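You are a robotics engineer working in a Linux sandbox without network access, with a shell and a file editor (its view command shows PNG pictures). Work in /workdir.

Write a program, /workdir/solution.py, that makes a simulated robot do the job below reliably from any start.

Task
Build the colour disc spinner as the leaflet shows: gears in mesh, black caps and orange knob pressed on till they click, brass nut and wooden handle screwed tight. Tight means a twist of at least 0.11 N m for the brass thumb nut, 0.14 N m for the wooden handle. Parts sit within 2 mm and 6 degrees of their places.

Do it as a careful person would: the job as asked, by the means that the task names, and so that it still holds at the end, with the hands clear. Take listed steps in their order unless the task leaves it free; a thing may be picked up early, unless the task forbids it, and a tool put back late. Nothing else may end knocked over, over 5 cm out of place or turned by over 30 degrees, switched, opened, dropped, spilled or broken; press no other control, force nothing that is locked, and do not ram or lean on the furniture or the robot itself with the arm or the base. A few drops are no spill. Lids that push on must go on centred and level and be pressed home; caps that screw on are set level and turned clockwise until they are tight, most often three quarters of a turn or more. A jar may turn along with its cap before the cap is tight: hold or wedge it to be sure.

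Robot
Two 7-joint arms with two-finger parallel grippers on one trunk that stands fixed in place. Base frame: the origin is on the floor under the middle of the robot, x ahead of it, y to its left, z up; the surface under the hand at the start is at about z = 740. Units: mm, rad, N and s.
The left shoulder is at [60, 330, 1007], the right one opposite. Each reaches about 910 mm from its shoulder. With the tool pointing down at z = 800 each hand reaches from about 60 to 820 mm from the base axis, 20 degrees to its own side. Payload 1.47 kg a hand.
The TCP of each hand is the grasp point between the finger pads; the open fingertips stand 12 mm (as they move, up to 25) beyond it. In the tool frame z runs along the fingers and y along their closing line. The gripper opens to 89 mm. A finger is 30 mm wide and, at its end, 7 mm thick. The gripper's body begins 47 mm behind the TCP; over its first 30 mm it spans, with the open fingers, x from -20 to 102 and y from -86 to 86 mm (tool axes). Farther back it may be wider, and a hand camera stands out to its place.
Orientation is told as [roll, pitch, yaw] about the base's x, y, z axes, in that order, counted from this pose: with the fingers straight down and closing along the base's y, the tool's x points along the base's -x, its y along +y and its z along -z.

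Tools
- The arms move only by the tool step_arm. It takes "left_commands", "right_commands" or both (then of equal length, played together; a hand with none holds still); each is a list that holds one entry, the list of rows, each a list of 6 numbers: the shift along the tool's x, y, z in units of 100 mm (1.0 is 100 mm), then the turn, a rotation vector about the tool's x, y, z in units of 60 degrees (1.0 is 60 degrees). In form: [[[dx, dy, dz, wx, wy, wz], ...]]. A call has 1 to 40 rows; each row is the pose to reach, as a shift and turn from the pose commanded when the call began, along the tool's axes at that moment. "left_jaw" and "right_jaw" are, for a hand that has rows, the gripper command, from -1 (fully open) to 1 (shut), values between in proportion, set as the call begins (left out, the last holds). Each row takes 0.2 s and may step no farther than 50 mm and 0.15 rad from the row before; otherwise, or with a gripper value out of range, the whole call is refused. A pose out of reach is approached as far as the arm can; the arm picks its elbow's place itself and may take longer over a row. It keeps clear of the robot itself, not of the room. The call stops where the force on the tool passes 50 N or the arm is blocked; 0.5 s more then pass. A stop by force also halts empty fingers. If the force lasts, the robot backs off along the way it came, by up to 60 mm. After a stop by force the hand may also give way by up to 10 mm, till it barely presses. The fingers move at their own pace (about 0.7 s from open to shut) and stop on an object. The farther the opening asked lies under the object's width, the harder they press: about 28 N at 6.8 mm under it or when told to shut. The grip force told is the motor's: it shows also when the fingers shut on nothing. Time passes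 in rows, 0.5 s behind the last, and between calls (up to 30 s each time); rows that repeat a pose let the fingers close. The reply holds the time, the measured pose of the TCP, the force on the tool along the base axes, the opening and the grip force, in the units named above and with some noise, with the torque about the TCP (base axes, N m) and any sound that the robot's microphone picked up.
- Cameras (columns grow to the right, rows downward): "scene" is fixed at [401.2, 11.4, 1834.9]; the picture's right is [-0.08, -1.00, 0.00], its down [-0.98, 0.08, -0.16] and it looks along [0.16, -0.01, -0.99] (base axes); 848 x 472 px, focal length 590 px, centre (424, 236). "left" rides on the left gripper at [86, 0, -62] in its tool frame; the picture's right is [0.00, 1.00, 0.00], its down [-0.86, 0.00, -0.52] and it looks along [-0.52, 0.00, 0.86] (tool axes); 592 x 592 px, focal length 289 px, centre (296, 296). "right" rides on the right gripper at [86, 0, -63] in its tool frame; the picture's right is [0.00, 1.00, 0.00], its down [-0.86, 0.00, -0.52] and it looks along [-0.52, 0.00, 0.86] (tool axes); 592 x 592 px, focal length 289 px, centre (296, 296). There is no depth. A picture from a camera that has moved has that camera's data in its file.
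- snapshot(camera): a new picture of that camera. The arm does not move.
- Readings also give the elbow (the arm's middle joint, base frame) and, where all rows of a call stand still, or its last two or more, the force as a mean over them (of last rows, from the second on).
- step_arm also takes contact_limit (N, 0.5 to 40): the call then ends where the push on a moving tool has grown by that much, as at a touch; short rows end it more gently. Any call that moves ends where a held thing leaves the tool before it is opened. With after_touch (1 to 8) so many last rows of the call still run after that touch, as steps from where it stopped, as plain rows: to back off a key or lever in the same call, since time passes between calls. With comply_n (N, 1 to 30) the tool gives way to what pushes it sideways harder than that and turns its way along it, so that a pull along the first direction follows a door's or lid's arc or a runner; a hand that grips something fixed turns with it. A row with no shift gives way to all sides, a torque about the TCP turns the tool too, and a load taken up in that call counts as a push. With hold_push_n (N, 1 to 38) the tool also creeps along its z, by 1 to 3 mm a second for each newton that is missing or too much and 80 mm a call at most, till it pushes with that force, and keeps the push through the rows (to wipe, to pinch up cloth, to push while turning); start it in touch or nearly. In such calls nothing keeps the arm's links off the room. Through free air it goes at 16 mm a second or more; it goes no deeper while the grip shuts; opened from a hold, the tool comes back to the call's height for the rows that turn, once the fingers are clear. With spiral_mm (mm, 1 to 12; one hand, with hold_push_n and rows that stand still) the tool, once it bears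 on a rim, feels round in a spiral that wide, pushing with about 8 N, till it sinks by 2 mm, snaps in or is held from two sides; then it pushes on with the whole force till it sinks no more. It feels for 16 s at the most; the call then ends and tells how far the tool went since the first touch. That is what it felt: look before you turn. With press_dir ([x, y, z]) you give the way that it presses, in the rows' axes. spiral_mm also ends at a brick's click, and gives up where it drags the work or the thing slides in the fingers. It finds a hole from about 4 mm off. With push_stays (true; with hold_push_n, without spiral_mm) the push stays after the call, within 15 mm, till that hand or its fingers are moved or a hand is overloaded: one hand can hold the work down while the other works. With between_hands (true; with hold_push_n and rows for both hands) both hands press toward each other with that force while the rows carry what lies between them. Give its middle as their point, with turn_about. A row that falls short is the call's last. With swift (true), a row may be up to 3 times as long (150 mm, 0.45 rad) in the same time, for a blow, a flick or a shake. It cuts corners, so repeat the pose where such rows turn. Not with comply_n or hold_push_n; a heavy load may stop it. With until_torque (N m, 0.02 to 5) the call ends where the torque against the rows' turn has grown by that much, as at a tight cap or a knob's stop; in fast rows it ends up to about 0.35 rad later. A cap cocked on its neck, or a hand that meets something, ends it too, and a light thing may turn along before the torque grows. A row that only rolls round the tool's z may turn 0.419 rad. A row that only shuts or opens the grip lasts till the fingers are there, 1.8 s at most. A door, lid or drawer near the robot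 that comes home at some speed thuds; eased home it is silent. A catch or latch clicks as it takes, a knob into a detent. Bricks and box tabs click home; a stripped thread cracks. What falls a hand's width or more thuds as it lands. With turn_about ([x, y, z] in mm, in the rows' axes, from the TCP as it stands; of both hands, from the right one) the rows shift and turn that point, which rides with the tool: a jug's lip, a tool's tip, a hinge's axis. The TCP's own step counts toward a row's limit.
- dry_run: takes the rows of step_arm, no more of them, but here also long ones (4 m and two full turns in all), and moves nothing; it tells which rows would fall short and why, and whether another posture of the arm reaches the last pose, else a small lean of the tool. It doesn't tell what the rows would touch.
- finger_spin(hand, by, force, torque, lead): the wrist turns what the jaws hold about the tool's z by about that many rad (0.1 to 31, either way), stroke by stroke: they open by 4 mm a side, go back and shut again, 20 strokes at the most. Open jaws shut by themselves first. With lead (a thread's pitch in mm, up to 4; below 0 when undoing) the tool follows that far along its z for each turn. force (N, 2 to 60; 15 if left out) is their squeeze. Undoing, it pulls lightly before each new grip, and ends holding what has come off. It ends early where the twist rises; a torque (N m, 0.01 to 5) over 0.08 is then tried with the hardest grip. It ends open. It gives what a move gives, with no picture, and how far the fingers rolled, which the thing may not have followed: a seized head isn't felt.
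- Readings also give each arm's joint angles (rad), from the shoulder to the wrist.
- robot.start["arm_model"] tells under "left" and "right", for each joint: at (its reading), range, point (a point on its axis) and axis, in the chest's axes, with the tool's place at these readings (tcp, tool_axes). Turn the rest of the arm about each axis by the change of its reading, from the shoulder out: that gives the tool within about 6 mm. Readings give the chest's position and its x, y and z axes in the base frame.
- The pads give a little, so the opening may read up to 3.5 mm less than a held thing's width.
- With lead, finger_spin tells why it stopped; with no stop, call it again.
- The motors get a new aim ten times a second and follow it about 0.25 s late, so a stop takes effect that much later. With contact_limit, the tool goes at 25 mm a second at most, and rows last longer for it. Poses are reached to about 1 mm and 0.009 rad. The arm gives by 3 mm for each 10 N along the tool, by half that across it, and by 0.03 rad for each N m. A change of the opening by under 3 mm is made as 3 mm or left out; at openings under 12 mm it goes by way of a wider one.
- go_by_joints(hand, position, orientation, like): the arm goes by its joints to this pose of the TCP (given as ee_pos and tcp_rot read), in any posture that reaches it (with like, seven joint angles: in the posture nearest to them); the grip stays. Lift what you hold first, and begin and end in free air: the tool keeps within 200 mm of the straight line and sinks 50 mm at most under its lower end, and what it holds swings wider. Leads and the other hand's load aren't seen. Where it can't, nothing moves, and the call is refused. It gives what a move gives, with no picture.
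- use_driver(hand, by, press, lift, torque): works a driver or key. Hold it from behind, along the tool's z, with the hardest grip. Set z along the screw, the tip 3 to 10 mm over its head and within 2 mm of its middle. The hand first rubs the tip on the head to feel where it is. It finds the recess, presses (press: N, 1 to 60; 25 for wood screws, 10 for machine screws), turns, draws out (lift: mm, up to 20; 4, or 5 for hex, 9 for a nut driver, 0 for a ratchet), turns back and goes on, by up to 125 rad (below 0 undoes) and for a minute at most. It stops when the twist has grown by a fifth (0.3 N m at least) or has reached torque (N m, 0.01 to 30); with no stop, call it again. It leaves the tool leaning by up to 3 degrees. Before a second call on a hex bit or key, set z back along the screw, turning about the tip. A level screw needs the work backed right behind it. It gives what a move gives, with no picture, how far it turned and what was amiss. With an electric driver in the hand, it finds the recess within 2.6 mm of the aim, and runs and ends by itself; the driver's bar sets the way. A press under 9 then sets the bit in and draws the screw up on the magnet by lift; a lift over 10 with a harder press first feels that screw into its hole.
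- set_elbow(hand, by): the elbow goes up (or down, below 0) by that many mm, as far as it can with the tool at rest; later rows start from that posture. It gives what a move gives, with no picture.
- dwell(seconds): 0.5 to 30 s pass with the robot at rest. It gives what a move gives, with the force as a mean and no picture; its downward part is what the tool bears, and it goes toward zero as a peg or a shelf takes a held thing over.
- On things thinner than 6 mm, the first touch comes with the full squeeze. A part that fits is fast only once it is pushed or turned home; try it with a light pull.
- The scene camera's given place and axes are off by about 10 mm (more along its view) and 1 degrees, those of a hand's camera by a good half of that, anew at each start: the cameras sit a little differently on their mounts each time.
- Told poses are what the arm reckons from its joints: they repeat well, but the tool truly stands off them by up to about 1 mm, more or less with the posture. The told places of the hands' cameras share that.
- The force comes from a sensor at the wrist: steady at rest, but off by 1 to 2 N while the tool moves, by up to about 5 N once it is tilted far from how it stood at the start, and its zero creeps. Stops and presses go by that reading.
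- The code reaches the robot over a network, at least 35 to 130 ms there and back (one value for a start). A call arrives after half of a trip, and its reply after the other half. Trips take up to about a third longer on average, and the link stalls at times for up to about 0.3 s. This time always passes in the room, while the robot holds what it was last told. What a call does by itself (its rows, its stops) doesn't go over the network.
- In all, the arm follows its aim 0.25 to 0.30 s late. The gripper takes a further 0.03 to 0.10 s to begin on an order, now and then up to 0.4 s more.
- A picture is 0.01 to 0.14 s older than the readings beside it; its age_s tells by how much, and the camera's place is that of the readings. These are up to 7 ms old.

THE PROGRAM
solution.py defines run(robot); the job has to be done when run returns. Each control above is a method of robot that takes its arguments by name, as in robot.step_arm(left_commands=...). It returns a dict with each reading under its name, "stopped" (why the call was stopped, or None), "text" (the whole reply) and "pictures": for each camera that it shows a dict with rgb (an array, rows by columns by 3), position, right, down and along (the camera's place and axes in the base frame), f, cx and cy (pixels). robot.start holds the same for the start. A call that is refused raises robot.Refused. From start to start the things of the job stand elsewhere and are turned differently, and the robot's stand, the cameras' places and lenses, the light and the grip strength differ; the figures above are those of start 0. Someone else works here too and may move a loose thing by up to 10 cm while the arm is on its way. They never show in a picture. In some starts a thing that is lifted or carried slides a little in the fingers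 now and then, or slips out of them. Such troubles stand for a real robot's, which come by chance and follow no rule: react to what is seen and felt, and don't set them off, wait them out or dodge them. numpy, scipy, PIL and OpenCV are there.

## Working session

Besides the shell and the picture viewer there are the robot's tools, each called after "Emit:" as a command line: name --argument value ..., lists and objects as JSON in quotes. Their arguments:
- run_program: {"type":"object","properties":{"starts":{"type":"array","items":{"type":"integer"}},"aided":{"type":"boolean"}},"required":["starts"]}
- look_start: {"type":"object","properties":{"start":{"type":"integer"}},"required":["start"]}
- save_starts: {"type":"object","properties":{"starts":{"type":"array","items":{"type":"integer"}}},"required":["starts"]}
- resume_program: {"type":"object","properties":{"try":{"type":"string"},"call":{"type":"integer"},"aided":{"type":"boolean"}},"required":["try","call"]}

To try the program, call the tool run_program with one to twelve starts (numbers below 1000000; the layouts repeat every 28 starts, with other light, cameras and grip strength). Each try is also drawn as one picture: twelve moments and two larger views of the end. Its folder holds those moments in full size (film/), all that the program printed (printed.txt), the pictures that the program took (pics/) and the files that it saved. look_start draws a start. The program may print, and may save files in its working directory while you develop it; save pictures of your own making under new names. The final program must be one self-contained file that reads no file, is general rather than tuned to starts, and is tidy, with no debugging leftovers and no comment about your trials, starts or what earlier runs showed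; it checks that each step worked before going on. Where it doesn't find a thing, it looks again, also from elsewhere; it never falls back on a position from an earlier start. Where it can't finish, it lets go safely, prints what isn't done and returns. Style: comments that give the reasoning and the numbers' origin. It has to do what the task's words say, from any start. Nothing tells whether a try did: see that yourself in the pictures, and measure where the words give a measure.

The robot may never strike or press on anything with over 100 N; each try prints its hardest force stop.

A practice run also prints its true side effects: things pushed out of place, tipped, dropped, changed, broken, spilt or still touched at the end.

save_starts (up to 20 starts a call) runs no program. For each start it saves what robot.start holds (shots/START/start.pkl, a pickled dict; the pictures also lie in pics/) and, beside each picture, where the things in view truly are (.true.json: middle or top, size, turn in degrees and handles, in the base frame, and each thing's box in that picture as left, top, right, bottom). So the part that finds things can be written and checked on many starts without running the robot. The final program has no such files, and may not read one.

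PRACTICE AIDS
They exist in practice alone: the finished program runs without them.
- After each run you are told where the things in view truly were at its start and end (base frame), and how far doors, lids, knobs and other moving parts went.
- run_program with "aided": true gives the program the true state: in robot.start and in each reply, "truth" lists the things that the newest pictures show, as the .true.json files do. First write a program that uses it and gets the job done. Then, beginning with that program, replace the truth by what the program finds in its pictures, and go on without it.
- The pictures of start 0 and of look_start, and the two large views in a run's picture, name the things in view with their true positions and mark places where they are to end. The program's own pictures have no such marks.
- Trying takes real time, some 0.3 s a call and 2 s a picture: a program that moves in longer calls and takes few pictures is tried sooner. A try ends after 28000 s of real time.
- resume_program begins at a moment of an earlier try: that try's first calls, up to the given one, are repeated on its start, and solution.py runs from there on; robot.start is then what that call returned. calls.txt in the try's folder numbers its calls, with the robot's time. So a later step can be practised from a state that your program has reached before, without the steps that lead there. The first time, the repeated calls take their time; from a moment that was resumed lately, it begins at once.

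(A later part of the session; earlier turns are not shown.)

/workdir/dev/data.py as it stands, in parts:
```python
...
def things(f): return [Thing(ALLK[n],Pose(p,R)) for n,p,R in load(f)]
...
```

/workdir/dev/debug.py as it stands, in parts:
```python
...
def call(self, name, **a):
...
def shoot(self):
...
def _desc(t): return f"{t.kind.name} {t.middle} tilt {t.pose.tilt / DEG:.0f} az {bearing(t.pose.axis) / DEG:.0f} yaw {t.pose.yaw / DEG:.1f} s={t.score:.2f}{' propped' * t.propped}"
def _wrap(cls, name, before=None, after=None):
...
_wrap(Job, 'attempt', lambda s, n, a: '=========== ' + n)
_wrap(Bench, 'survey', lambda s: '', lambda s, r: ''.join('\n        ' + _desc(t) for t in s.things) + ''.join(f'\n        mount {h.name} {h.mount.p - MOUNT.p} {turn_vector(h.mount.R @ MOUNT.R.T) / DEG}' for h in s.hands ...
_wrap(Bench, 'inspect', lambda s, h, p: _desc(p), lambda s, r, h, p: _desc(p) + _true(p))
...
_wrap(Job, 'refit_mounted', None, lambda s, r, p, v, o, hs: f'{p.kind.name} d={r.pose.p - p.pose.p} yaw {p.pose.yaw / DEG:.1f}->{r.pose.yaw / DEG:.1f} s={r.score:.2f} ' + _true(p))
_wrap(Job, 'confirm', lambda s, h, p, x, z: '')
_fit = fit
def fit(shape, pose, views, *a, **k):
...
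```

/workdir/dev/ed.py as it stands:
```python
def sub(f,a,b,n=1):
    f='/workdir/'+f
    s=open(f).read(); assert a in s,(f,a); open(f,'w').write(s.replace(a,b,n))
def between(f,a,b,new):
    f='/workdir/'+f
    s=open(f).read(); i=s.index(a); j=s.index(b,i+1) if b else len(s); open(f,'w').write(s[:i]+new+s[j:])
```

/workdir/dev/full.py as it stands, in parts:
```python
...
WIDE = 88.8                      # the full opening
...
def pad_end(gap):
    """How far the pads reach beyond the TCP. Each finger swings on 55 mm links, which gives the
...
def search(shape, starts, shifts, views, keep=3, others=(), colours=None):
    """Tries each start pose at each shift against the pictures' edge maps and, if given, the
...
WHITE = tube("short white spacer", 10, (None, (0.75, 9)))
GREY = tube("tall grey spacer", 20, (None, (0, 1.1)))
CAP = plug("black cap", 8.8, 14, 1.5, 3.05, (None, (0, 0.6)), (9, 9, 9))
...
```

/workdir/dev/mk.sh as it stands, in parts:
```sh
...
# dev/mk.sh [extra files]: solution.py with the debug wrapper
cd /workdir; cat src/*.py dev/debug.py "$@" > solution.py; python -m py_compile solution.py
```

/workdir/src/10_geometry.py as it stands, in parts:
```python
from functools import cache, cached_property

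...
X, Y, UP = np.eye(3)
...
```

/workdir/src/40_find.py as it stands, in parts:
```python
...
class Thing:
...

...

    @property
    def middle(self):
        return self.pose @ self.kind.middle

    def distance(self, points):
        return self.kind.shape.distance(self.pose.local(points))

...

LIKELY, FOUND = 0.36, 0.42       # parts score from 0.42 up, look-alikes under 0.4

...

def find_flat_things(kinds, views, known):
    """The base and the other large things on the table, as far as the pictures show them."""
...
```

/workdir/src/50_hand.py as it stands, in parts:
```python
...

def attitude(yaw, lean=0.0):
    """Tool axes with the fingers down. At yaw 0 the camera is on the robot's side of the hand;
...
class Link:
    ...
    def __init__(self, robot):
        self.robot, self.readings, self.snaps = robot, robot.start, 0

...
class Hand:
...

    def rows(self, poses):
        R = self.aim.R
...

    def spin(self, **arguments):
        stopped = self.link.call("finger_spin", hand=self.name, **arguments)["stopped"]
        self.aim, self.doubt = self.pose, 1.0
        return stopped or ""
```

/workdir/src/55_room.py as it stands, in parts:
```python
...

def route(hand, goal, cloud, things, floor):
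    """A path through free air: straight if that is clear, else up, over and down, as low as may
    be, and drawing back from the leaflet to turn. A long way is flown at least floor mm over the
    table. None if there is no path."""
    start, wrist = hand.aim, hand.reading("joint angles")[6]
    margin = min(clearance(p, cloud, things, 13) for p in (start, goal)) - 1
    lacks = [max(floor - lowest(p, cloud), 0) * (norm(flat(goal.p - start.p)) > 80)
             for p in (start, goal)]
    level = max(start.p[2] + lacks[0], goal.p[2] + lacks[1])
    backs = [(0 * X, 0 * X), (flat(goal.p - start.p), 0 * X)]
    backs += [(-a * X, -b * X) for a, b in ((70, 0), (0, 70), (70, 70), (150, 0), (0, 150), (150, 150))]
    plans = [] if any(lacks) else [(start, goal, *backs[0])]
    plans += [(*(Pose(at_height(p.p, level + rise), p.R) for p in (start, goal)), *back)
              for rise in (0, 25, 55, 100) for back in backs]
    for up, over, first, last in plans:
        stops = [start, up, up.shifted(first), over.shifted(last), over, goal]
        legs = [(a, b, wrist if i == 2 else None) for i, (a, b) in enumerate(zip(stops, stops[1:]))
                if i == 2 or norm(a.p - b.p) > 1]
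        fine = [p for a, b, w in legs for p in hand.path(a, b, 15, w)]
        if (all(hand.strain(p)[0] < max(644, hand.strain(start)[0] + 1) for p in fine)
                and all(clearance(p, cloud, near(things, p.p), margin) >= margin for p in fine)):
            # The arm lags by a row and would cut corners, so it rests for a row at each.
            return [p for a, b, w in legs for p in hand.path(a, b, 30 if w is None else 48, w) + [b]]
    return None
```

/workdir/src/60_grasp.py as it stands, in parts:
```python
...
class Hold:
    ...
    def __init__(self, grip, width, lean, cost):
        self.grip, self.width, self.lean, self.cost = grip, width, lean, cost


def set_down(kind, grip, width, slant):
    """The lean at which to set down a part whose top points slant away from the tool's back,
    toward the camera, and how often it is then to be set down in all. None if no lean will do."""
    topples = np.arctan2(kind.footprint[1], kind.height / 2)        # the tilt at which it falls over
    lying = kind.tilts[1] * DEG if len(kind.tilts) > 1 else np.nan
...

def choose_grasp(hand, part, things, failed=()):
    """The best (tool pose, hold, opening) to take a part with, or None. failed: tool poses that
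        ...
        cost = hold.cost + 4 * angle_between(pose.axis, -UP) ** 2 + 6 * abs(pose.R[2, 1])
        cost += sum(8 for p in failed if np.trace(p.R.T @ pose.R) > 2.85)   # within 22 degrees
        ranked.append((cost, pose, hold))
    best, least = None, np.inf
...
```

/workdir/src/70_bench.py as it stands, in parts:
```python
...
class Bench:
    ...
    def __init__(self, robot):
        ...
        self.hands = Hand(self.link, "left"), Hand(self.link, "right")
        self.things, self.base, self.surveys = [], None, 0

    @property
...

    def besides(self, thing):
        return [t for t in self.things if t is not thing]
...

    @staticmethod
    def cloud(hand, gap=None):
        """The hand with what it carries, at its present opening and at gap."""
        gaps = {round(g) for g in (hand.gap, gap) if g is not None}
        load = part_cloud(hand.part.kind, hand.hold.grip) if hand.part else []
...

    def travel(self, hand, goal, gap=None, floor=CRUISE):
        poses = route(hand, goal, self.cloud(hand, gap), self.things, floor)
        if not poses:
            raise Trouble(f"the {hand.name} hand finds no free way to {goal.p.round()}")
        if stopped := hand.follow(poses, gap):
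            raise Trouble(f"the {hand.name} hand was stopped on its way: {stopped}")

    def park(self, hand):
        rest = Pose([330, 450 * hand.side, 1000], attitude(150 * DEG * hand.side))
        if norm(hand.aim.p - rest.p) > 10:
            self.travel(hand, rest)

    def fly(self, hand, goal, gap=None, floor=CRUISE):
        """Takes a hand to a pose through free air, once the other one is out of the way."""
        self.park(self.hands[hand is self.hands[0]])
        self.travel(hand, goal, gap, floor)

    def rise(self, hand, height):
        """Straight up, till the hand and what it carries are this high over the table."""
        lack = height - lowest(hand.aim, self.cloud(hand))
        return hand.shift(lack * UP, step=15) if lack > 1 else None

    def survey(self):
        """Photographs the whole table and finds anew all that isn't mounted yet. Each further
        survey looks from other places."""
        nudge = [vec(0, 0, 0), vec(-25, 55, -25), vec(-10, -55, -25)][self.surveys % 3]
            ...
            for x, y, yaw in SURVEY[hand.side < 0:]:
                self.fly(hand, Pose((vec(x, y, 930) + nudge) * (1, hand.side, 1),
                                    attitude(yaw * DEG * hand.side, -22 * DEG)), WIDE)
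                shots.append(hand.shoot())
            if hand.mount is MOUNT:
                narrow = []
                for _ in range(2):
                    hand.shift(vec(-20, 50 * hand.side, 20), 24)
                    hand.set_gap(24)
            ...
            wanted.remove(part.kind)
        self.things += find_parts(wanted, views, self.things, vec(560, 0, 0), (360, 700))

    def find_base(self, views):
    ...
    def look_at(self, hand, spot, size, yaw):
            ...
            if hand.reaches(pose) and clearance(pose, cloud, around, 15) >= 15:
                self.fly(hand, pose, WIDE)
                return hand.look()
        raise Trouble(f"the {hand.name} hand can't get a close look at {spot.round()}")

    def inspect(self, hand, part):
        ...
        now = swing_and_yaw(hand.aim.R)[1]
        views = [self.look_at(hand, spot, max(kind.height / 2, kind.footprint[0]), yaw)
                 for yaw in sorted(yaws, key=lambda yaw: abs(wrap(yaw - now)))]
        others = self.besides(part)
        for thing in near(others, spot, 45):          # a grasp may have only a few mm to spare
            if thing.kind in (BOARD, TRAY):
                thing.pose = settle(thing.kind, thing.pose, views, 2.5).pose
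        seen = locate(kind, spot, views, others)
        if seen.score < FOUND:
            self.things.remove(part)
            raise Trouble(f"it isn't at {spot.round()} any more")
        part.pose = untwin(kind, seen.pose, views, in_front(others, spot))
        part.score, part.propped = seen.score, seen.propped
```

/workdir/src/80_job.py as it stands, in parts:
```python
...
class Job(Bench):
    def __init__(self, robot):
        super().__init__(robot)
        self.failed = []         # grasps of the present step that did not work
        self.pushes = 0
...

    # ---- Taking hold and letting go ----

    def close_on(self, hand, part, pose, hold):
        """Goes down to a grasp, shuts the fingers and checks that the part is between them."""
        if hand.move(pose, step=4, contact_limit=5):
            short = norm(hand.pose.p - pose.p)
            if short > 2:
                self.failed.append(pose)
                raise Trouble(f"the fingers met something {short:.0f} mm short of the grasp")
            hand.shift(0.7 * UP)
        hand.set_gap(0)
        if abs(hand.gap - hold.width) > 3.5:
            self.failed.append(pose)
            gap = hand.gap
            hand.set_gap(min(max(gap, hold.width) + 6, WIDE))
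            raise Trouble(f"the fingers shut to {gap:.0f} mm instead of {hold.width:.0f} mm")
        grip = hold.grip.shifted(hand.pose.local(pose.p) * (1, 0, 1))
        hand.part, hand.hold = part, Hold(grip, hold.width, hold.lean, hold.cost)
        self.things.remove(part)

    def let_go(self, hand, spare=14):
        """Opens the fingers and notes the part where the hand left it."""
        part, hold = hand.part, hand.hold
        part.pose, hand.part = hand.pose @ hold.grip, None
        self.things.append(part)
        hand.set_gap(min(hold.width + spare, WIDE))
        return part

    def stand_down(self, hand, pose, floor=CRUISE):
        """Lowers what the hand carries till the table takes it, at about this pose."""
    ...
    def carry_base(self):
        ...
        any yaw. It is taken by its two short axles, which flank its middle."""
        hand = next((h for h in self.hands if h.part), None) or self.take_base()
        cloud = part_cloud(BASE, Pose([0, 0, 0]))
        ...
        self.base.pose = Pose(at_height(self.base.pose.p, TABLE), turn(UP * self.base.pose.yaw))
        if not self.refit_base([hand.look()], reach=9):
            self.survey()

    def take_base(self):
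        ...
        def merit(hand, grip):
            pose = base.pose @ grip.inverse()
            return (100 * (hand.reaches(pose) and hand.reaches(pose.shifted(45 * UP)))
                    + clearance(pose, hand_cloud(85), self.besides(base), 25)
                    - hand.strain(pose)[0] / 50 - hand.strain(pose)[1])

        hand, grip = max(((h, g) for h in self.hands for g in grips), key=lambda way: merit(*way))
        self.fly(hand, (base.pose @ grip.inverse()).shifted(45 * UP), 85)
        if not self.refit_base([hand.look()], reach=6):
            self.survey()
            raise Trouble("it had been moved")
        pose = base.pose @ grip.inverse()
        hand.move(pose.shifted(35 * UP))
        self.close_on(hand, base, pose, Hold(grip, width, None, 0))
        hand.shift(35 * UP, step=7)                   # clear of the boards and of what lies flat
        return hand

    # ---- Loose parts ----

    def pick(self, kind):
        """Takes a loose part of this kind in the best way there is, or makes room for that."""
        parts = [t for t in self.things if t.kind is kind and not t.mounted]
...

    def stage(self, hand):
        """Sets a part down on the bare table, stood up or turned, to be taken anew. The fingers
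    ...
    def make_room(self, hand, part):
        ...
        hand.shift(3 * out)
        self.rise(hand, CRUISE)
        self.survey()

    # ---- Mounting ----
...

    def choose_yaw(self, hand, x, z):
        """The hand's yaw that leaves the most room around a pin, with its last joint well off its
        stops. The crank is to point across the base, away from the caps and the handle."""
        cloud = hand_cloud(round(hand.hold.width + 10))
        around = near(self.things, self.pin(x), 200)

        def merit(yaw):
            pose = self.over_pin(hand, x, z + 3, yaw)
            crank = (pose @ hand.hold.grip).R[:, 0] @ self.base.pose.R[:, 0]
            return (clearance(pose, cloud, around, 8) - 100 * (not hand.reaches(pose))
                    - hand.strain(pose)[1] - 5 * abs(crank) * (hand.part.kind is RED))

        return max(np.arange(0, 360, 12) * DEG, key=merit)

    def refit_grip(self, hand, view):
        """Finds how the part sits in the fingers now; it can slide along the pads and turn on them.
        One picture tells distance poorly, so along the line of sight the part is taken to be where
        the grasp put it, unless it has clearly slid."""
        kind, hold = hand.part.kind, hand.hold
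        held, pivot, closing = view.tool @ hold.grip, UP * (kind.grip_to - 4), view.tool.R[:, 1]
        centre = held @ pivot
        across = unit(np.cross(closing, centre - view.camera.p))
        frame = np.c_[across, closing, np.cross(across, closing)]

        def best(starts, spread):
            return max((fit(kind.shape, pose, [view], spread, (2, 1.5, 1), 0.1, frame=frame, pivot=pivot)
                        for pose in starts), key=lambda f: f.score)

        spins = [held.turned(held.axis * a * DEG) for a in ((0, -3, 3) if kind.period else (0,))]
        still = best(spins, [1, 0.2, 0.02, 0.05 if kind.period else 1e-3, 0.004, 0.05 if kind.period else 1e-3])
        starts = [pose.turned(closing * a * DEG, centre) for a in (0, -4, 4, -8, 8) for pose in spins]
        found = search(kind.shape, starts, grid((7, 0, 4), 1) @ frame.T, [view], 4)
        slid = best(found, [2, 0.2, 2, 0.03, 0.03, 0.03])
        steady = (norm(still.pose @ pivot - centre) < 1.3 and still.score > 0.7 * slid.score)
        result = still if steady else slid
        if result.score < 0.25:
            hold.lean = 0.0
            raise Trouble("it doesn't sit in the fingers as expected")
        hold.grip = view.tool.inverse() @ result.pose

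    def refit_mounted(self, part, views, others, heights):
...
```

```bash
cd /workdir; cat > tmp/c.py <<'E'
from ed import *
# ---- find
between('src/40_find.py','LIKELY, FOUND =','def find_flat_things','''def find_parts(kinds, views, things, refuted, least=0.36):
    """Seeks loose parts of these kinds all over the table, leaving out what is already known.
    Parts score from 0.4 up, look-alikes under that. refuted: finds that a close look didn't bear
    out; they come last."""
    plan, found = Plan(views, vec(560, 0, TABLE + 18), (360, 700), 2), []
    for kind in dict.fromkeys(kinds):
        known, tried = things + found, []
        spots = [(spot, yaw) for spot, yaw in plan.spots(kind, 60)
                 if all(t.outside(spot) > 1 for t in known if t.kind not in (BOARD, SHIRT, BASE))]
        for spot, yaw in spots[:8 + len(refuted)]:
            part = locate(kind, spot, views, known, yaw if kind is HANDLE else None)
            part.score -= sum(0.15 for t in refuted
                              if t.kind is kind and norm(t.middle - part.middle) < 15)
            twins = [t for t in tried if norm(t.middle - part.middle) < 12]
            if all(t.score < part.score for t in twins):
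                tried = [t for t in tried if t not in twins] + [part]
            if sum(t.score > 0.52 for t in tried) >= kinds.count(kind):
                break
        tried.sort(key=lambda t: -t.score)
        found += [t for t in tried[:kinds.count(kind)] if t.score > least]
    return found


''')
# ---- hand
sub('src/50_hand.py','''def attitude(''','''class NoWay(Trouble):
    """The hand can't get to a pose; it has not moved toward it."""


def attitude(''')
sub('src/50_hand.py','''    def spin(self, **arguments):
        stopped = self.link.call("finger_spin", hand=self.name, **arguments)["stopped"]
        self.aim, self.doubt = self.pose, 1.0
        return stopped or ""
''','''    def use(self, control, **arguments):
        """A control that moves the arm by itself. Gives why it stopped."""
        stopped = self.link.call(control, hand=self.name, **arguments)["stopped"]
        self.aim, self.doubt = self.pose, 1.0
        return stopped or ""

    @property
    def twist(self):
        """The upper arm's turn: 0 when the elbow is straight over the line from the shoulder to
        the wrist. It creeps from move to move, till the elbow would hang out toward the wall."""
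        return abs(self.reading("joint angles")[2])

    def untwist(self):
        """Puts the elbow back up, with the fingers down and in free air."""
        q, azimuth = self.reading("joint angles"), self.azimuth(self.pose.p)
        roll = wrap(swing_and_yaw(self.pose.R)[1] - azimuth - np.pi)
        like = [-self.side * azimuth, 1.9 - q[3], 0, q[3], 0, np.pi - 1.9, self.side * roll]
        with suppress(Trouble):                       # if it is refused, nothing has moved
            self.use("go_by_joints", position=self.pose.p.tolist(), like=np.float64(like).tolist(),
                     orientation=self.reading("tcp_rot").tolist())
''')
sub('src/10_geometry.py','from functools','from contextlib import suppress\nfrom functools')
# ---- room
between('src/55_room.py','def route(',None,'''def route(hand, goal, cloud, things, floor):
    """A path through free air: straight if that is clear, else up, over and down, as low as may
    be, and drawing back from the leaflet to turn. A long way is flown at least floor mm over the
    table. None if there is no path."""
    start, wrist = hand.aim, hand.reading("joint angles")[6]
    margin = min(clearance(p, cloud, things, 13) for p in (start, goal)) - 1
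    way = flat(goal.p - start.p)
    up, over = (p.shifted(UP * max(floor - lowest(p, cloud), 0) * (norm(way) > 80))
                for p in (start, goal))
    # Where the hand begins and ends its turn, counted from these two poses.
    detours = [(0 * X, 0 * X), (way, 0 * X), (0 * X, -way)]
    detours += [(-a * back * X, -b * back * X)
                for back in (70, 150) for a, b in ((1, 0), (0, 1), (1, 1))]
    for rise in (0, 25, 55, 100, 160, 230):
        level = min(up.p[2], over.p[2]) + rise
        for detour in detours:
            first, last = (Pose(at_height(p.p + by, max(p.p[2], level)), p.R)
                           for p, by in zip((up, over), detour))
            stops = [start, up, first, last, over, goal]
            legs = [(a, b, wrist if a is first else None) for a, b in zip(stops, stops[1:])
                    if a is first or norm(a.p - b.p) > 1]
            fine = [p for a, b, w in legs for p in hand.path(a, b, 15, w)]
            if (all(hand.strain(p)[0] < max(644, hand.strain(start)[0] + 1) for p in fine) and all(
                    clearance(p, cloud, near(things, p.p), margin) >= margin for p in fine)):
                # The arm lags by a row and would cut corners, so it rests for a row at each.
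                return [p for a, b, w in legs
                        for p in hand.path(a, b, 30 if w is None else 48, w) + [b]]
    return None
''')
# ---- grasp
sub('src/60_grasp.py','''        self.grip, self.width, self.lean, self.cost = grip, width, lean, cost
''','''        self.grip, self.width, self.lean, self.cost = grip, width, lean, cost
        self.tries = 0

    def give_up(self):
        """The part is to be stood on the table and taken anew."""
        self.lean = np.clip(-np.arctan2(self.grip.axis[0], -self.grip.axis[2]), STEEPEST, 35 * DEG)
''')
# ---- bench
f='src/70_bench.py'
sub(f,'''        self.things, self.base, self.surveys = [], None, 0
''','''        self.things, self.base, self.refuted, self.surveys = [], None, [], 0
        self.stale = True        # whether something may be where it isn't known to be
''')
between(f,'    def travel(','    def rise(','''    def travel(self, hand, goal, gap=None, floor=CRUISE):
        if hand.side * hand.reading("elbow")[1] > 520:      # the arm is 80 mm thick there
            hand.use("set_elbow", by=150)
        poses = route(hand, goal, self.cloud(hand, gap), self.things, floor)
        if not poses:
            raise NoWay(f"the {hand.name} hand finds no free way to {goal.p.round()}")
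        if stopped := hand.follow(poses, gap):
            self.stale = True
            raise Trouble(f"the {hand.name} hand was stopped on its way: {stopped}")

    def park(self, hand):
        rest = Pose([400, 450 * hand.side, 1000], attitude(150 * DEG * hand.side))
        if norm(hand.aim.p - rest.p) > 10:
            self.travel(hand, rest)
            if hand.twist > 0.3:
                hand.untwist()

    def fly(self, hand, goal, gap=None, floor=CRUISE):
        """Takes a hand to a pose through free air, once the other one is out of the way."""
        self.park(self.hands[hand is self.hands[0]])
        if hand.twist > 1 and not hand.part:
            self.park(hand)
        self.travel(hand, goal, gap, floor)

''')
sub(f,'''    def survey(self):
        """Photographs the whole table and finds anew all that isn't mounted yet. Each further
        survey looks from other places."""''','''    def survey(self, sought=None):
        """Photographs the whole table and finds anew all that isn't mounted yet. Each further
        survey looks from other places. For the kind that is sought, a poor match is worth a close
        look too."""''')
sub(f,'''                self.fly(hand, Pose((vec(x, y, 930) + nudge) * (1, hand.side, 1),
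                                    attitude(yaw * DEG * hand.side, -22 * DEG)), WIDE)
                shots.append(hand.shoot())
''','''                with suppress(NoWay):
                    self.fly(hand, Pose((vec(x, y, 930) + nudge) * (1, hand.side, 1),
                                        attitude(yaw * DEG * hand.side, -22 * DEG)), WIDE)
                    shots.append(hand.shoot())
''')
sub(f,'''hand.shift(vec(-20, 50 * hand.side, 20), 24)''','''hand.shift(vec(20, 60 * hand.side, 20), 24)''')
sub(f,'''        self.things += find_parts(wanted, views, self.things, vec(560, 0, 0), (360, 700))
''','''        self.things += find_parts(wanted, views, self.things, self.refuted)
        if sought and not self.loose(sought):
            self.things += find_parts([sought], views, self.things, self.refuted, 0.15)
        self.stale = False
''')
sub(f,'''    def besides(self''','''    def loose(self, kind):
        return [t for t in self.things if t.kind is kind and not t.mounted]

    def besides(self''')
sub(f,'''                self.fly(hand, pose, WIDE)
                return hand.look()
        raise Trouble(f"the {hand.name} hand can't get a close look at {spot.round()}")
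''','''                with suppress(NoWay):
                    self.fly(hand, pose, WIDE)
                    return hand.look()
                self.park(hand)
        raise NoWay(f"the {hand.name} hand can't get a close look at {spot.round()}")

    def refute(self, part, why):
        self.things.remove(part)
        self.refuted.append(part)
        self.stale = True
        raise Trouble(why)
''')
between(f,'        views = [self.look_at(hand, spot, max(',None,'''        try:
            views = [self.look_at(hand, spot, max(kind.height / 2, kind.footprint[0]), yaw)
                     for yaw in sorted(yaws, key=lambda yaw: abs(wrap(yaw - now)))]
        except NoWay as trouble:
            return self.refute(part, trouble)
        others = self.besides(part)
        for thing in near(others, spot, 45):          # a grasp may have only a few mm to spare
            if thing.kind in (BOARD, TRAY):
                thing.pose = settle(thing.kind, thing.pose, views, 2.5).pose
        alike = (CAP, GREY, WHITE)
        seen = max((locate(k, spot, views, others) for k in (alike if kind in alike else [kind])),
                   key=lambda t: t.score)
        # Close up, a bare place scores 0.2 at most, the wooden handle on the table 0.35 at least.
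        if seen.kind is not kind or seen.score < 0.28:
            return self.refute(part, f"it isn't at {spot.round()}")
        part.pose = untwin(kind, seen.pose, views, in_front(others, spot))
        part.score, part.propped = seen.score, seen.propped
''')
# ---- job
f='src/80_job.py'
between(f,'        self.failed = []         # grasps','    # ---- Taking hold','''        self.failed = []         # tool poses of the present step that did not work
        self.pushes = 0          # how often a board was pushed aside
        self.placed = None       # (hand, part, fast): let go at its pin, and not yet checked

''')
between(f,'    def close_on(','    def let_go(','''    def close_on(self, hand, part, pose, hold):
        """Goes down to a grasp, shuts the fingers and checks that the part is between them."""
        if hand.move(pose, step=4, contact_limit=5):
            short = norm(hand.pose.p - pose.p)
            if short > 2:
                raise Trouble(f"the fingers met something {short:.0f} mm short of the grasp")
            hand.shift(0.7 * UP)
        hand.set_gap(0)
        gap = hand.gap
        if abs(gap - hold.width) > 3.5:
            hand.set_gap(min(max(gap, hold.width) + 6, WIDE))
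            raise Trouble(f"the fingers shut to {gap:.0f} mm instead of {hold.width:.0f} mm")
        grip = hold.grip.shifted(hand.pose.local(pose.p) * (1, 0, 1))
        hand.part, hand.hold = part, Hold(grip, hold.width, hold.lean, hold.cost)
        self.things.remove(part)
        part.mounted = False

    @contextmanager
    def trying(self, pose):
        """Notes a pose at which there was trouble, so that the next try takes another."""
        try:
            yield
        except Trouble:
            self.failed.append(pose)
            raise

''')
sub('src/10_geometry.py','import suppress','import contextmanager, suppress')
sub(f,'''    @staticmethod
    def check_grip(hand):
        if hand.gap < hand.hold.width - 5:
            raise''','''    @staticmethod
    def check_grip(hand):
        if hand.lost_it:
            raise''')
sub('src/50_hand.py','''    def rows(self''','''    @property
    def lost_it(self):
        """The pads give by up to 3.5 mm; fingers that have shut farther are empty."""
        return self.gap < self.hold.width - 5

    def rows(self''')
sub(f,'''        if not self.refit_base([hand.look()], reach=9):
            self.survey()
''','''        if not self.refit_base([hand.look()], reach=9):
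            self.stale = True
''')
between(f,'''            return (100 * (hand.reaches(pose) and''','    # ---- Loose parts','''            return (100 * (hand.reaches(pose) and hand.reaches(pose.shifted(45 * UP)))
                    + clearance(pose, hand_cloud(85), self.besides(base), 25)
                    - hand.strain(pose)[0] / 50 - hand.strain(pose)[1]
                    - 10 * repeats(pose, self.failed))

        hand, grip = max(((h, g) for h in self.hands for g in grips), key=lambda way: merit(*way))
        with self.trying(base.pose @ grip.inverse()):
            self.fly(hand, (base.pose @ grip.inverse()).shifted(45 * UP), 85)
            if not self.refit_base([hand.look()], reach=6):
                self.stale = True
                raise Trouble("it isn't where it was")
            pose = base.pose @ grip.inverse()
            hand.move(pose.shifted(35 * UP))
            self.close_on(hand, base, pose, Hold(grip, width, None, 0))
        hand.shift(35 * UP, step=7)                   # clear of the boards and of what lies flat
        self.check_grip(hand)
        return hand

''')
sub('src/60_grasp.py','''        cost += sum(8 for p in failed if np.trace(p.R.T @ pose.R) > 2.85)   # within 22 degrees
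''','''        cost += 8 * repeats(pose, failed)
''')
sub('src/60_grasp.py','''def choose_grasp(''','''def repeats(pose, failed):
    """How many of the failed tool poses lie within 40 mm and 22 degrees of this one."""
    return sum(norm(p.p - pose.p) < 40 and np.trace(p.R.T @ pose.R) > 2.85 for p in failed)


def choose_grasp(''')
between(f,'    def pick(','    def stage(','''    def pick(self, part):
        """Takes a loose part in the best way there is, or makes room for that."""
        hands = self.hands_for(part.middle)
        self.inspect(hands[0], part)
        for hand in hands:
            if grasp := choose_grasp(hand, part, self.things, self.failed):
                with self.trying(grasp[0]):
                    self.take(hand, part, *grasp)
                hand.shift(45 * retreat(grasp[0]), step=10)
                return self.check_grip(hand)
        return self.make_room(hands[0], part)

    def take(self, hand, part, pose, hold, gap):
        back = retreat(pose)
        if part.kind.period:     # the hold doesn't say where the teeth are
            hold = Hold(pose.inverse() @ part.pose, hold.width, hold.lean, hold.cost)
        self.fly(hand, pose.shifted(45 * back), gap)
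        others = in_front(self.besides(part), part.middle)
        seen = refine(part.kind, part.pose, [hand.look()], others, part.propped)
        shift = seen.middle - part.middle
        if seen.score < 0.2 or norm(shift) > 4:
            raise Trouble("it doesn't look as expected from over the grasp")
        if not part.propped:     # else one picture can't tell a shift from a rise
            pose = pose.shifted(flat(shift))
        hand.move(pose.shifted(35 * back))
        self.close_on(hand, part, pose, hold)

''')
sub(f,'''            self.things.remove(part)
            raise Trouble("the fingers can't get at it")
''','''            return self.refute(part, "the fingers can't get at it")
''')
sub(f,'''        self.rise(hand, CRUISE)
        self.survey()
''','''        self.rise(hand, CRUISE)
        self.stale = True
''')
between(f,'    def choose_yaw(',None,'''    def choose_yaw(self, hand, x, z):
        """The hand's yaw that leaves the most room around a pin, with its last joint well off its
        stops. The crank is to point across the base, away from the caps and the handle; its pin
        shows best from outside, against the gear's face."""
        kind, cloud = hand.part.kind, hand_cloud(round(hand.hold.width + 10))
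        around = near(self.things, self.pin(x), 200)

        def merit(yaw):
            pose = self.over_pin(hand, x, z + 3, yaw)
            crank = (pose @ hand.hold.grip if kind is not KNOB else self.part(RED).pose).R[:, 0]
            return (clearance(pose, cloud, around, 8) - 100 * (not hand.reaches(pose))
                    - hand.strain(pose)[1] - 2 * repeats(pose, self.failed)
                    - 5 * abs(crank @ self.base.pose.R[:, 0]) * (kind is RED)
                    - 3 * angle_between(crank, pose.R[:, 0]) * (kind is KNOB))

        return max(np.arange(0, 360, 12) * DEG, key=merit)

    def refit_grip(self, hand, view):
        """Finds how the part sits in the fingers now; it can slide along the pads and turn on them.
        One picture tells distance poorly, so along the line of sight the part is taken to be where
        the grasp put it, unless it has clearly slid."""
        kind, hold = hand.part.kind, hand.hold
        held, pivot, closing = view.tool @ hold.grip, UP * (kind.grip_to - 4), view.tool.R[:, 1]
        centre = held @ pivot
        across = unit(np.cross(closing, centre - view.camera.p))
        frame = np.c_[across, closing, np.cross(across, closing)]

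        def best(starts, spread):
            return max((fit(kind.shape, pose, [view], spread, (2, 1.5, 1), 0.1, (), frame, pivot)
                        for pose in starts), key=lambda f: f.score)

        spins = [held.turned(held.axis * a * DEG) for a in ((0, -3, 3) if kind.period else (0,))]
        free = 0.05 if kind.period else 1e-3
        still = best(spins, [1, 0.2, 0.02, free, 0.004, free])
        starts = [pose.turned(closing * a * DEG, centre)
                  for a in (0, -4, 4, -8, 8, -13, 13, -19, 19) for pose in spins]
        found = search(kind.shape, starts, grid((14, 0, 12), 1) @ frame.T, [view], 4)
        slid = best(found, [2, 0.2, 2, 0.03, 0.03, 0.03])
        steady = norm(still.pose @ pivot - centre) < 1.3 and still.score > 0.7 * slid.score
        result = still if steady else slid
        if result.score > 0.25:
            hold.grip = view.tool.inverse() @ result.pose
        # After a longer slide the pads hold it poorly, and a thread has to be on the wrist's axis.
        far, askew = (1.5, 2.5 * DEG) if kind in THREADS else (3.5, 5 * DEG)
        if (result.score <= 0.25 or norm(result.pose @ pivot - centre) > far
                or angle_between(hold.grip.axis, -UP) > askew):
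            hold.give_up()
            raise Trouble("it has slid in the fingers")

    def refit_mounted(self, part, view, others, heights):
        """Fits the height and turn of a part on its pin. heights: the rises to try."""
        kind = part.kind
        pitch = TWINS.get(kind, (kind.period, 1))[0]
        spins = np.arange(-pitch / 2, pitch / 2 + 1e-6, 1.2 / kind.footprint[0])
        starts = [part.pose.turned(UP * a) for a in spins]
        found = search(kind.shape, starts, np.outer(heights, UP), [view], 2, others, kind.colours)
        spread = [0.3, 0.3, 2 if len(heights) > 1 else 0.1, 0.005, 0.005, 0.1]
        result = max((fit(kind.shape, pose, [view], spread, slack=0.1, others=others)
                      for pose in found), key=lambda f: f.score)
        result.pose = untwin(kind, result.pose, [view], others)
        return result

    def aim_at(self, hand, x, yaw):
        """Sees the part, the pin and the part's mate in one picture, so that the errors of the
        arm and the camera mostly cancel."""
        kind, expected = hand.part.kind, self.pin(x)
        self.fly(hand, self.lookout(hand, x, yaw))
        self.check_grip(hand)
        view = hand.look()
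        self.refit_grip(hand, view)
        held = [(kind.shape, view.tool @ hand.hold.grip)]
        if not self.refit_base([view], held, 4.5):
            hand.hold.give_up()
            self.stale = True
            raise Trouble("the base isn't where it was")
        if kind in MATES:
            mate = self.part(MATES[kind])
            others = in_front(self.besides(mate), mate.middle) + held
            result = self.refit_mounted(mate, view, others, [0])
            if result.score < 0.25 or kind is KNOB and not find_crank(result.pose, [view], others):
                raise Trouble(f"the {mate.kind.name} isn't seen well enough")
            mate.pose = result.pose
        if norm(self.pin(x) - expected) > 10:
            raise Trouble("its pin has moved")

    def slide_on(self, hand, x, yaw, z, near_enough):
        """Lowers the part along its pin till its underside is at z. Bores leave 0.2 mm of play and
        the arm lands 0.5 mm off, so where the part catches on an edge, the hand rubs it round in
        widening circles under a push of 4 N, which is too light to drag the base."""
        for radius in (0.6, 1.1, 1.6, 2.1, None):
            lack = (hand.pose @ hand.hold.grip).p[2] - z
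            hand.shift(-(lack + 2) * UP, step=2.5, contact_limit=3)
            height = (hand.pose @ hand.hold.grip).p[2]
            if height - z < near_enough or hand.lost_it:
                return
            if radius is None:
                raise Trouble(f"it catches {height - z:.0f} mm over its place")
            centred = self.over_pin(hand, x, height, yaw)
            twist = radius / 12 * bool(hand.part.kind.period)       # for teeth and the square
            circle = [centred.turned(UP * twist * np.sin(2 * a), self.pin(x))
                      .shifted(radius * heading(a)) for a in np.arange(13) * np.pi / 6]
            hand.play(circle + [centred], hold_push_n=4)

    def press(self, hand, clicks):
        """Presses a cap or the knob home, and tells whether it clicked. The pads hold it up to
        about 20 N; for more the shut fingers press on its top."""
        for force in (10, 15):
            if self.link.clicks == clicks:
                hand.play([hand.aim] * 7, hold_push_n=force)
        part = self.let_go(hand, 10)
        if self.link.clicks == clicks:
            top = part.pose @ (UP * part.kind.height)
            self.rise(hand, top[2] - TABLE + 12)
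            hand.move(Pose(top + UP * (pad_end(0) + 6), hand.aim.R), 0)
            hand.set_gap(0)
            hand.shift(-15 * UP, step=2, contact_limit=3)
            for force in (20, 32):
                if self.link.clicks == clicks:
                    hand.play([hand.aim] * 8, hold_push_n=force)
        return self.link.clicks > clicks

    def screw(self, hand):
        """Turns the handle or the nut clockwise, and tells whether the wrist felt the twist that
        makes it tight. A call turns it by some 18 rad, and the nut needs 37."""
        lead, torque = THREADS[hand.part.kind]
        self.things.append(hand.part)                 # the strokes end open
        hand.part = None
        for _ in range(5):
            stopped = hand.use("finger_spin", by=28, force=15, torque=torque, lead=lead)
            if "torque asked for" in stopped or "hold nothing" in stopped:
                break
        hand.set_gap(hand.hold.width + 14)
        return "torque asked for" in stopped

    def fasten(self, hand, x, seat, clicks):
        """Screws, presses or just leaves a part that is down on its pin, and goes up from it."""
        part = hand.part
        if hand.lost_it or not part.kind.bore:
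            self.let_go(hand, 10)
            fast = not part.kind.bore or self.link.clicks > clicks
        else:
            part.pose = hand.pose @ hand.hold.grip
            fast = self.screw(hand) if part.kind in THREADS else self.press(hand, clicks)
        part.pose = Pose(at_height(self.pin(x), TABLE + seat), turn(UP * part.pose.yaw))
        part.mounted, self.placed = True, (hand, part, fast)
        self.rise(hand, max(self.pin(x)[2] - TABLE + 8, seat + part.kind.height + 15))

    def mount(self, hand, x, seat):
        kind, hold, clicks = hand.part.kind, hand.hold, self.link.clicks
        hold.tries += 1
        if hold.tries > 2:       # it may be upside down, or sit askew where that doesn't show
            return hold.give_up()
        # The long axle would meet the gripper's body, 47 mm behind the TCP, before a short spacer
        # is down. That is let go a little higher, and slides the rest by itself.
        low = max(TABLE + seat, self.pin(x)[2] + 6 - 47 - hold.grip.p[2])
        yaw = self.choose_yaw(hand, x, low)
        with self.trying(self.over_pin(hand, x, low, yaw)):
            self.aim_at(hand, x, yaw)
            top, height = self.pin(x)[2], (hand.aim @ hold.grip).p[2]
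            hand.move(self.over_pin(hand, x, max(height, top + 10), yaw), step=20)
            hand.move(self.over_pin(hand, x, top + 3, yaw), step=8)
            self.check_grip(hand)
            # A thread takes hold soon after the pin's tip; a click is the last millimetre.
            self.slide_on(hand, x, yaw, low,
                          top - low - 3 if kind in THREADS else 3 if kind.bore else 2)
        return self.fasten(hand, x, seat, clicks)

    def confirm(self, x, seat):
        """Tells whether the part that was let go last is on its pin, down on its seat and fast.
        One that is there but not home is taken off again."""
        hand, part, fast = self.placed
        kind, yaw, sights = part.kind, swing_and_yaw(hand.aim.R)[1], []
        if fast and kind in (CAP, KNOB):              # it clicks nowhere but home
            self.placed = None
            return True
        for aside in (0, 100, -100):
            view = self.look_at(hand, part.middle, kind.footprint[0], yaw + aside * DEG)
            if not self.refit_base([view], reach=9):
                self.stale = True
                raise Trouble("the base isn't where it was")
            part.pose = Pose(at_height(self.pin(x), self.base.pose.p[2] + seat), part.pose.R)
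            rises = np.arange(-1, self.pin(x)[2] - part.pose.p[2] + 3)
            result = self.refit_mounted(part, view, in_front(self.besides(part), part.middle), rises)
            high = result.pose.p[2] - part.pose.p[2]
            if result.score > 0.25:
                sights.append((abs(high), result.pose))
                if abs(high) < 1.3:
                    break
        self.placed = None
        if not sights and not (fast and kind.bore):
            self.things.remove(part)
            self.stale = True
            raise Trouble(f"it isn't to be seen on {PIN_NAMES[x]}")
        high, pose = min(sights, key=lambda sight: sight[0], default=(0, part.pose))
        if fast and high < 2:
            part.pose = Pose(part.pose.p, turn(UP * pose.yaw))
            return True
        part.pose, self.placed = pose, (hand, part, fast)
        print(f"{kind.name}: it sits {high:.1f} mm high" + " and isn't fast" * (not fast))
        self.take_off(hand, part, x, seat)
        return False

    def take_off(self, hand, part, x, seat):
        """Draws a part off its pin for another try. If a light pull doesn't free it, it has taken
        hold after all, and is driven home from there."""
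        grasp = choose_grasp(hand, part, self.things, self.failed)
        if not grasp:
            raise Trouble("the fingers can't get at it")
        with self.trying(grasp[0]):
            self.take(hand, part, *grasp)
        self.placed = None
        if hand.shift(6 * UP, step=2, contact_limit=4):
            hand.shift(-10 * UP, step=2, contact_limit=3)
            self.fasten(hand, x, seat, -1)
        else:
            self.rise(hand, TOP[AXLE3] + 10)

    # ---- Going through the steps ----

    def attempt(self, name, action):
        """Repeats an action till it reports that its step is done. After any trouble the hands go
        straight up, and the next round starts from what is then known."""
        self.failed, self.refuted, troubles = [], [], 0
        for _ in range(50):
            try:
                if action():
                    return
            except Trouble as trouble:
                print(f"{name}: {trouble}")
                troubles += 1
                self.recover()
                if troubles >= 12:
                    break
        raise Trouble(f"{name} could not be done")

    def recover(self):
        for hand in self.hands:
            if hand.part and hand.lost_it:
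                hand.part, self.stale = None, True
            self.rise(hand, TOP[AXLE3] + 10)

    @property
    def holder(self):
        return next((hand for hand in self.hands if hand.part), None)

    def ready_base(self):
        """One round of work on the first step: find the base, or bring it near."""
        if self.stale and not self.holder:
            self.survey()
        elif self.holder or self.base.pose.p[0] > 400:
            self.carry_base()
        else:
            return True
        return False

    def advance(self, kind, x, seat):
        """One round of work on a step: find the part, take it, turn it the right way up, mount it
        or check it."""
        hand = self.holder
        if hand and hand.hold.lean is not None:
            self.stage(hand)
        elif hand:
            self.mount(hand, x, seat)
        elif self.stale or not (self.placed or self.loose(kind)):
            self.survey(None if self.placed else kind)
            if not (self.placed or self.loose(kind)):
                raise Trouble("it is nowhere to be seen")
        elif self.placed:
            return self.confirm(x, seat)
        else:
            self.pick(min(self.loose(kind), key=lambda t: t.middle[0]))
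        return False

    def leave(self):
        """Sets down what is still held, and takes the hands away."""
        hand = self.holder
        if hand and hand.part is self.base:
            hand.shift(-(lowest(hand.aim, self.cloud(hand)) + 5) * UP, step=3, contact_limit=4)
            self.let_go(hand)
        elif hand:
            hand.hold.give_up()
            self.stage(hand)
        for hand in self.hands:
            self.rise(hand, TOP[AXLE3] + 20)
        for hand in self.hands:
            self.park(hand)


def run(robot):
    job = Job(robot)
    to_do = [("base", job.ready_base)]
    to_do += [(f"{step[0].name} on {PIN_NAMES[step[1]]}", partial(job.advance, *step))
              for step in STEPS]
    try:
        for hand in job.hands:
            hand.untwist()
        while to_do:
            job.attempt(*to_do[0])
            to_do.pop(0)
        print("The spinner is built.")
    except Trouble as trouble:
        print(f"Stopped: {trouble}. Not done: {', '.join(name for name, _ in to_do)}.")
    try:
        job.leave()
    except Trouble as trouble:
        print(f"The hands could not be put away: {trouble}")
''')
sub('src/10_geometry.py','cached_property','cached_property, partial')
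sub(f,'hand = next((h for h in self.hands if h.part), None) or self.take_base()','hand = self.holder or self.take_base()')
import re
s=open('/workdir/src/50_hand.py').read().replace('self.snaps','self.clicks'); open('/workdir/src/50_hand.py','w').write(s)
sub(f,'''            circle = [centred''','''            rub = [centred''');sub(f,'''                      .shifted(radius * heading(a)) for a''','''                   .shifted(radius * heading(a)) for a''');sub(f,'hand.play(circle + [centred]','hand.play(rub + [centred]')
d='dev/debug.py'
sub(d,"_wrap(Bench, 'survey', lambda s: '', lambda s, r:","_wrap(Bench, 'survey', lambda s, *a: '', lambda s, r, *a:")
sub(d,"_wrap(Job, 'confirm', lambda s, h, p, x, z: '')","_wrap(Job, 'confirm', lambda s, x, z: f'fast {s.placed[2]}')\n_wrap(Job, 'take_off', lambda s, h, p, x, z: _desc(p))")
E
dev/py tmp/c.py && dev/mk.sh && cat tmp/f.py
```

```text
from data import *
def one(k):
    W=[t for t in things(f'tmp/all{k}.pkl') if t.kind is not BASE];s=f'{k:2d}';t0=time.time()
    for K in (HANDLE,GREY,WHITE,YELLOW,GREEN,RED,CAP,KNOB,DISC,NUT):
        for t in [t for t in W if t.kind is K]:
            H=FL if t.middle[1]>0 else FR
            g=choose_grasp(H,t,W);tilt=t.pose.tilt/DEG
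            need=0 if tilt<30 or (tilt>150 and K in(WHITE,GREY)) else 1 if tilt<150 else 2
            if g is None: s+=f' |{K.name.split()[-1 if K in (CAP,KNOB,NUT,HANDLE) else 1 if K in(WHITE,GREY) else 0]} t{tilt:.0f} NONE'
            else:
                T,h,gap=g;n=0 if h.lean is None else int(h.cost//10)
                if (n!=need and K is not GREEN) or gap<h.width+9 or (h.cost%10>5 and h.cost>0): s+=f' |{K.name.split()[-1 if K in (CAP,KNOB,NUT,HANDLE) else 1 if K in(WHITE,GREY) else 0]} t{tilt:.0f} c{h.cost:.1f} +{gap-h.width:.0f} a{angle_between(T.axis,-UP)/DEG:.0f}'+(' end' if abs(h.grip.axis[1])>.9 else '')
            W.remove(t)
    return s+f' t={time.time()-t0:.0f}'
pmap(one,range(28))
```

```bash
cd /workdir && ls && wc -l src/*.py && cat dev/mk.sh
```

```text
__pycache__
dev
pics
runs
shots
solution.py
src
start0
tmp
   111 src/10_geometry.py
   269 src/20_camera.py
   178 src/30_shapes.py
   105 src/35_kit.py
   230 src/40_find.py
   181 src/50_hand.py
    82 src/55_room.py
   154 src/60_grasp.py
   192 src/70_bench.py
   541 src/80_job.py
  2043 total
#!/bin/bash
# dev/mk.sh [extra files]: solution.py with the debug wrapper
cd /workdir; cat src/*.py dev/debug.py "$@" > solution.py; python -m py_compile solution.py
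```

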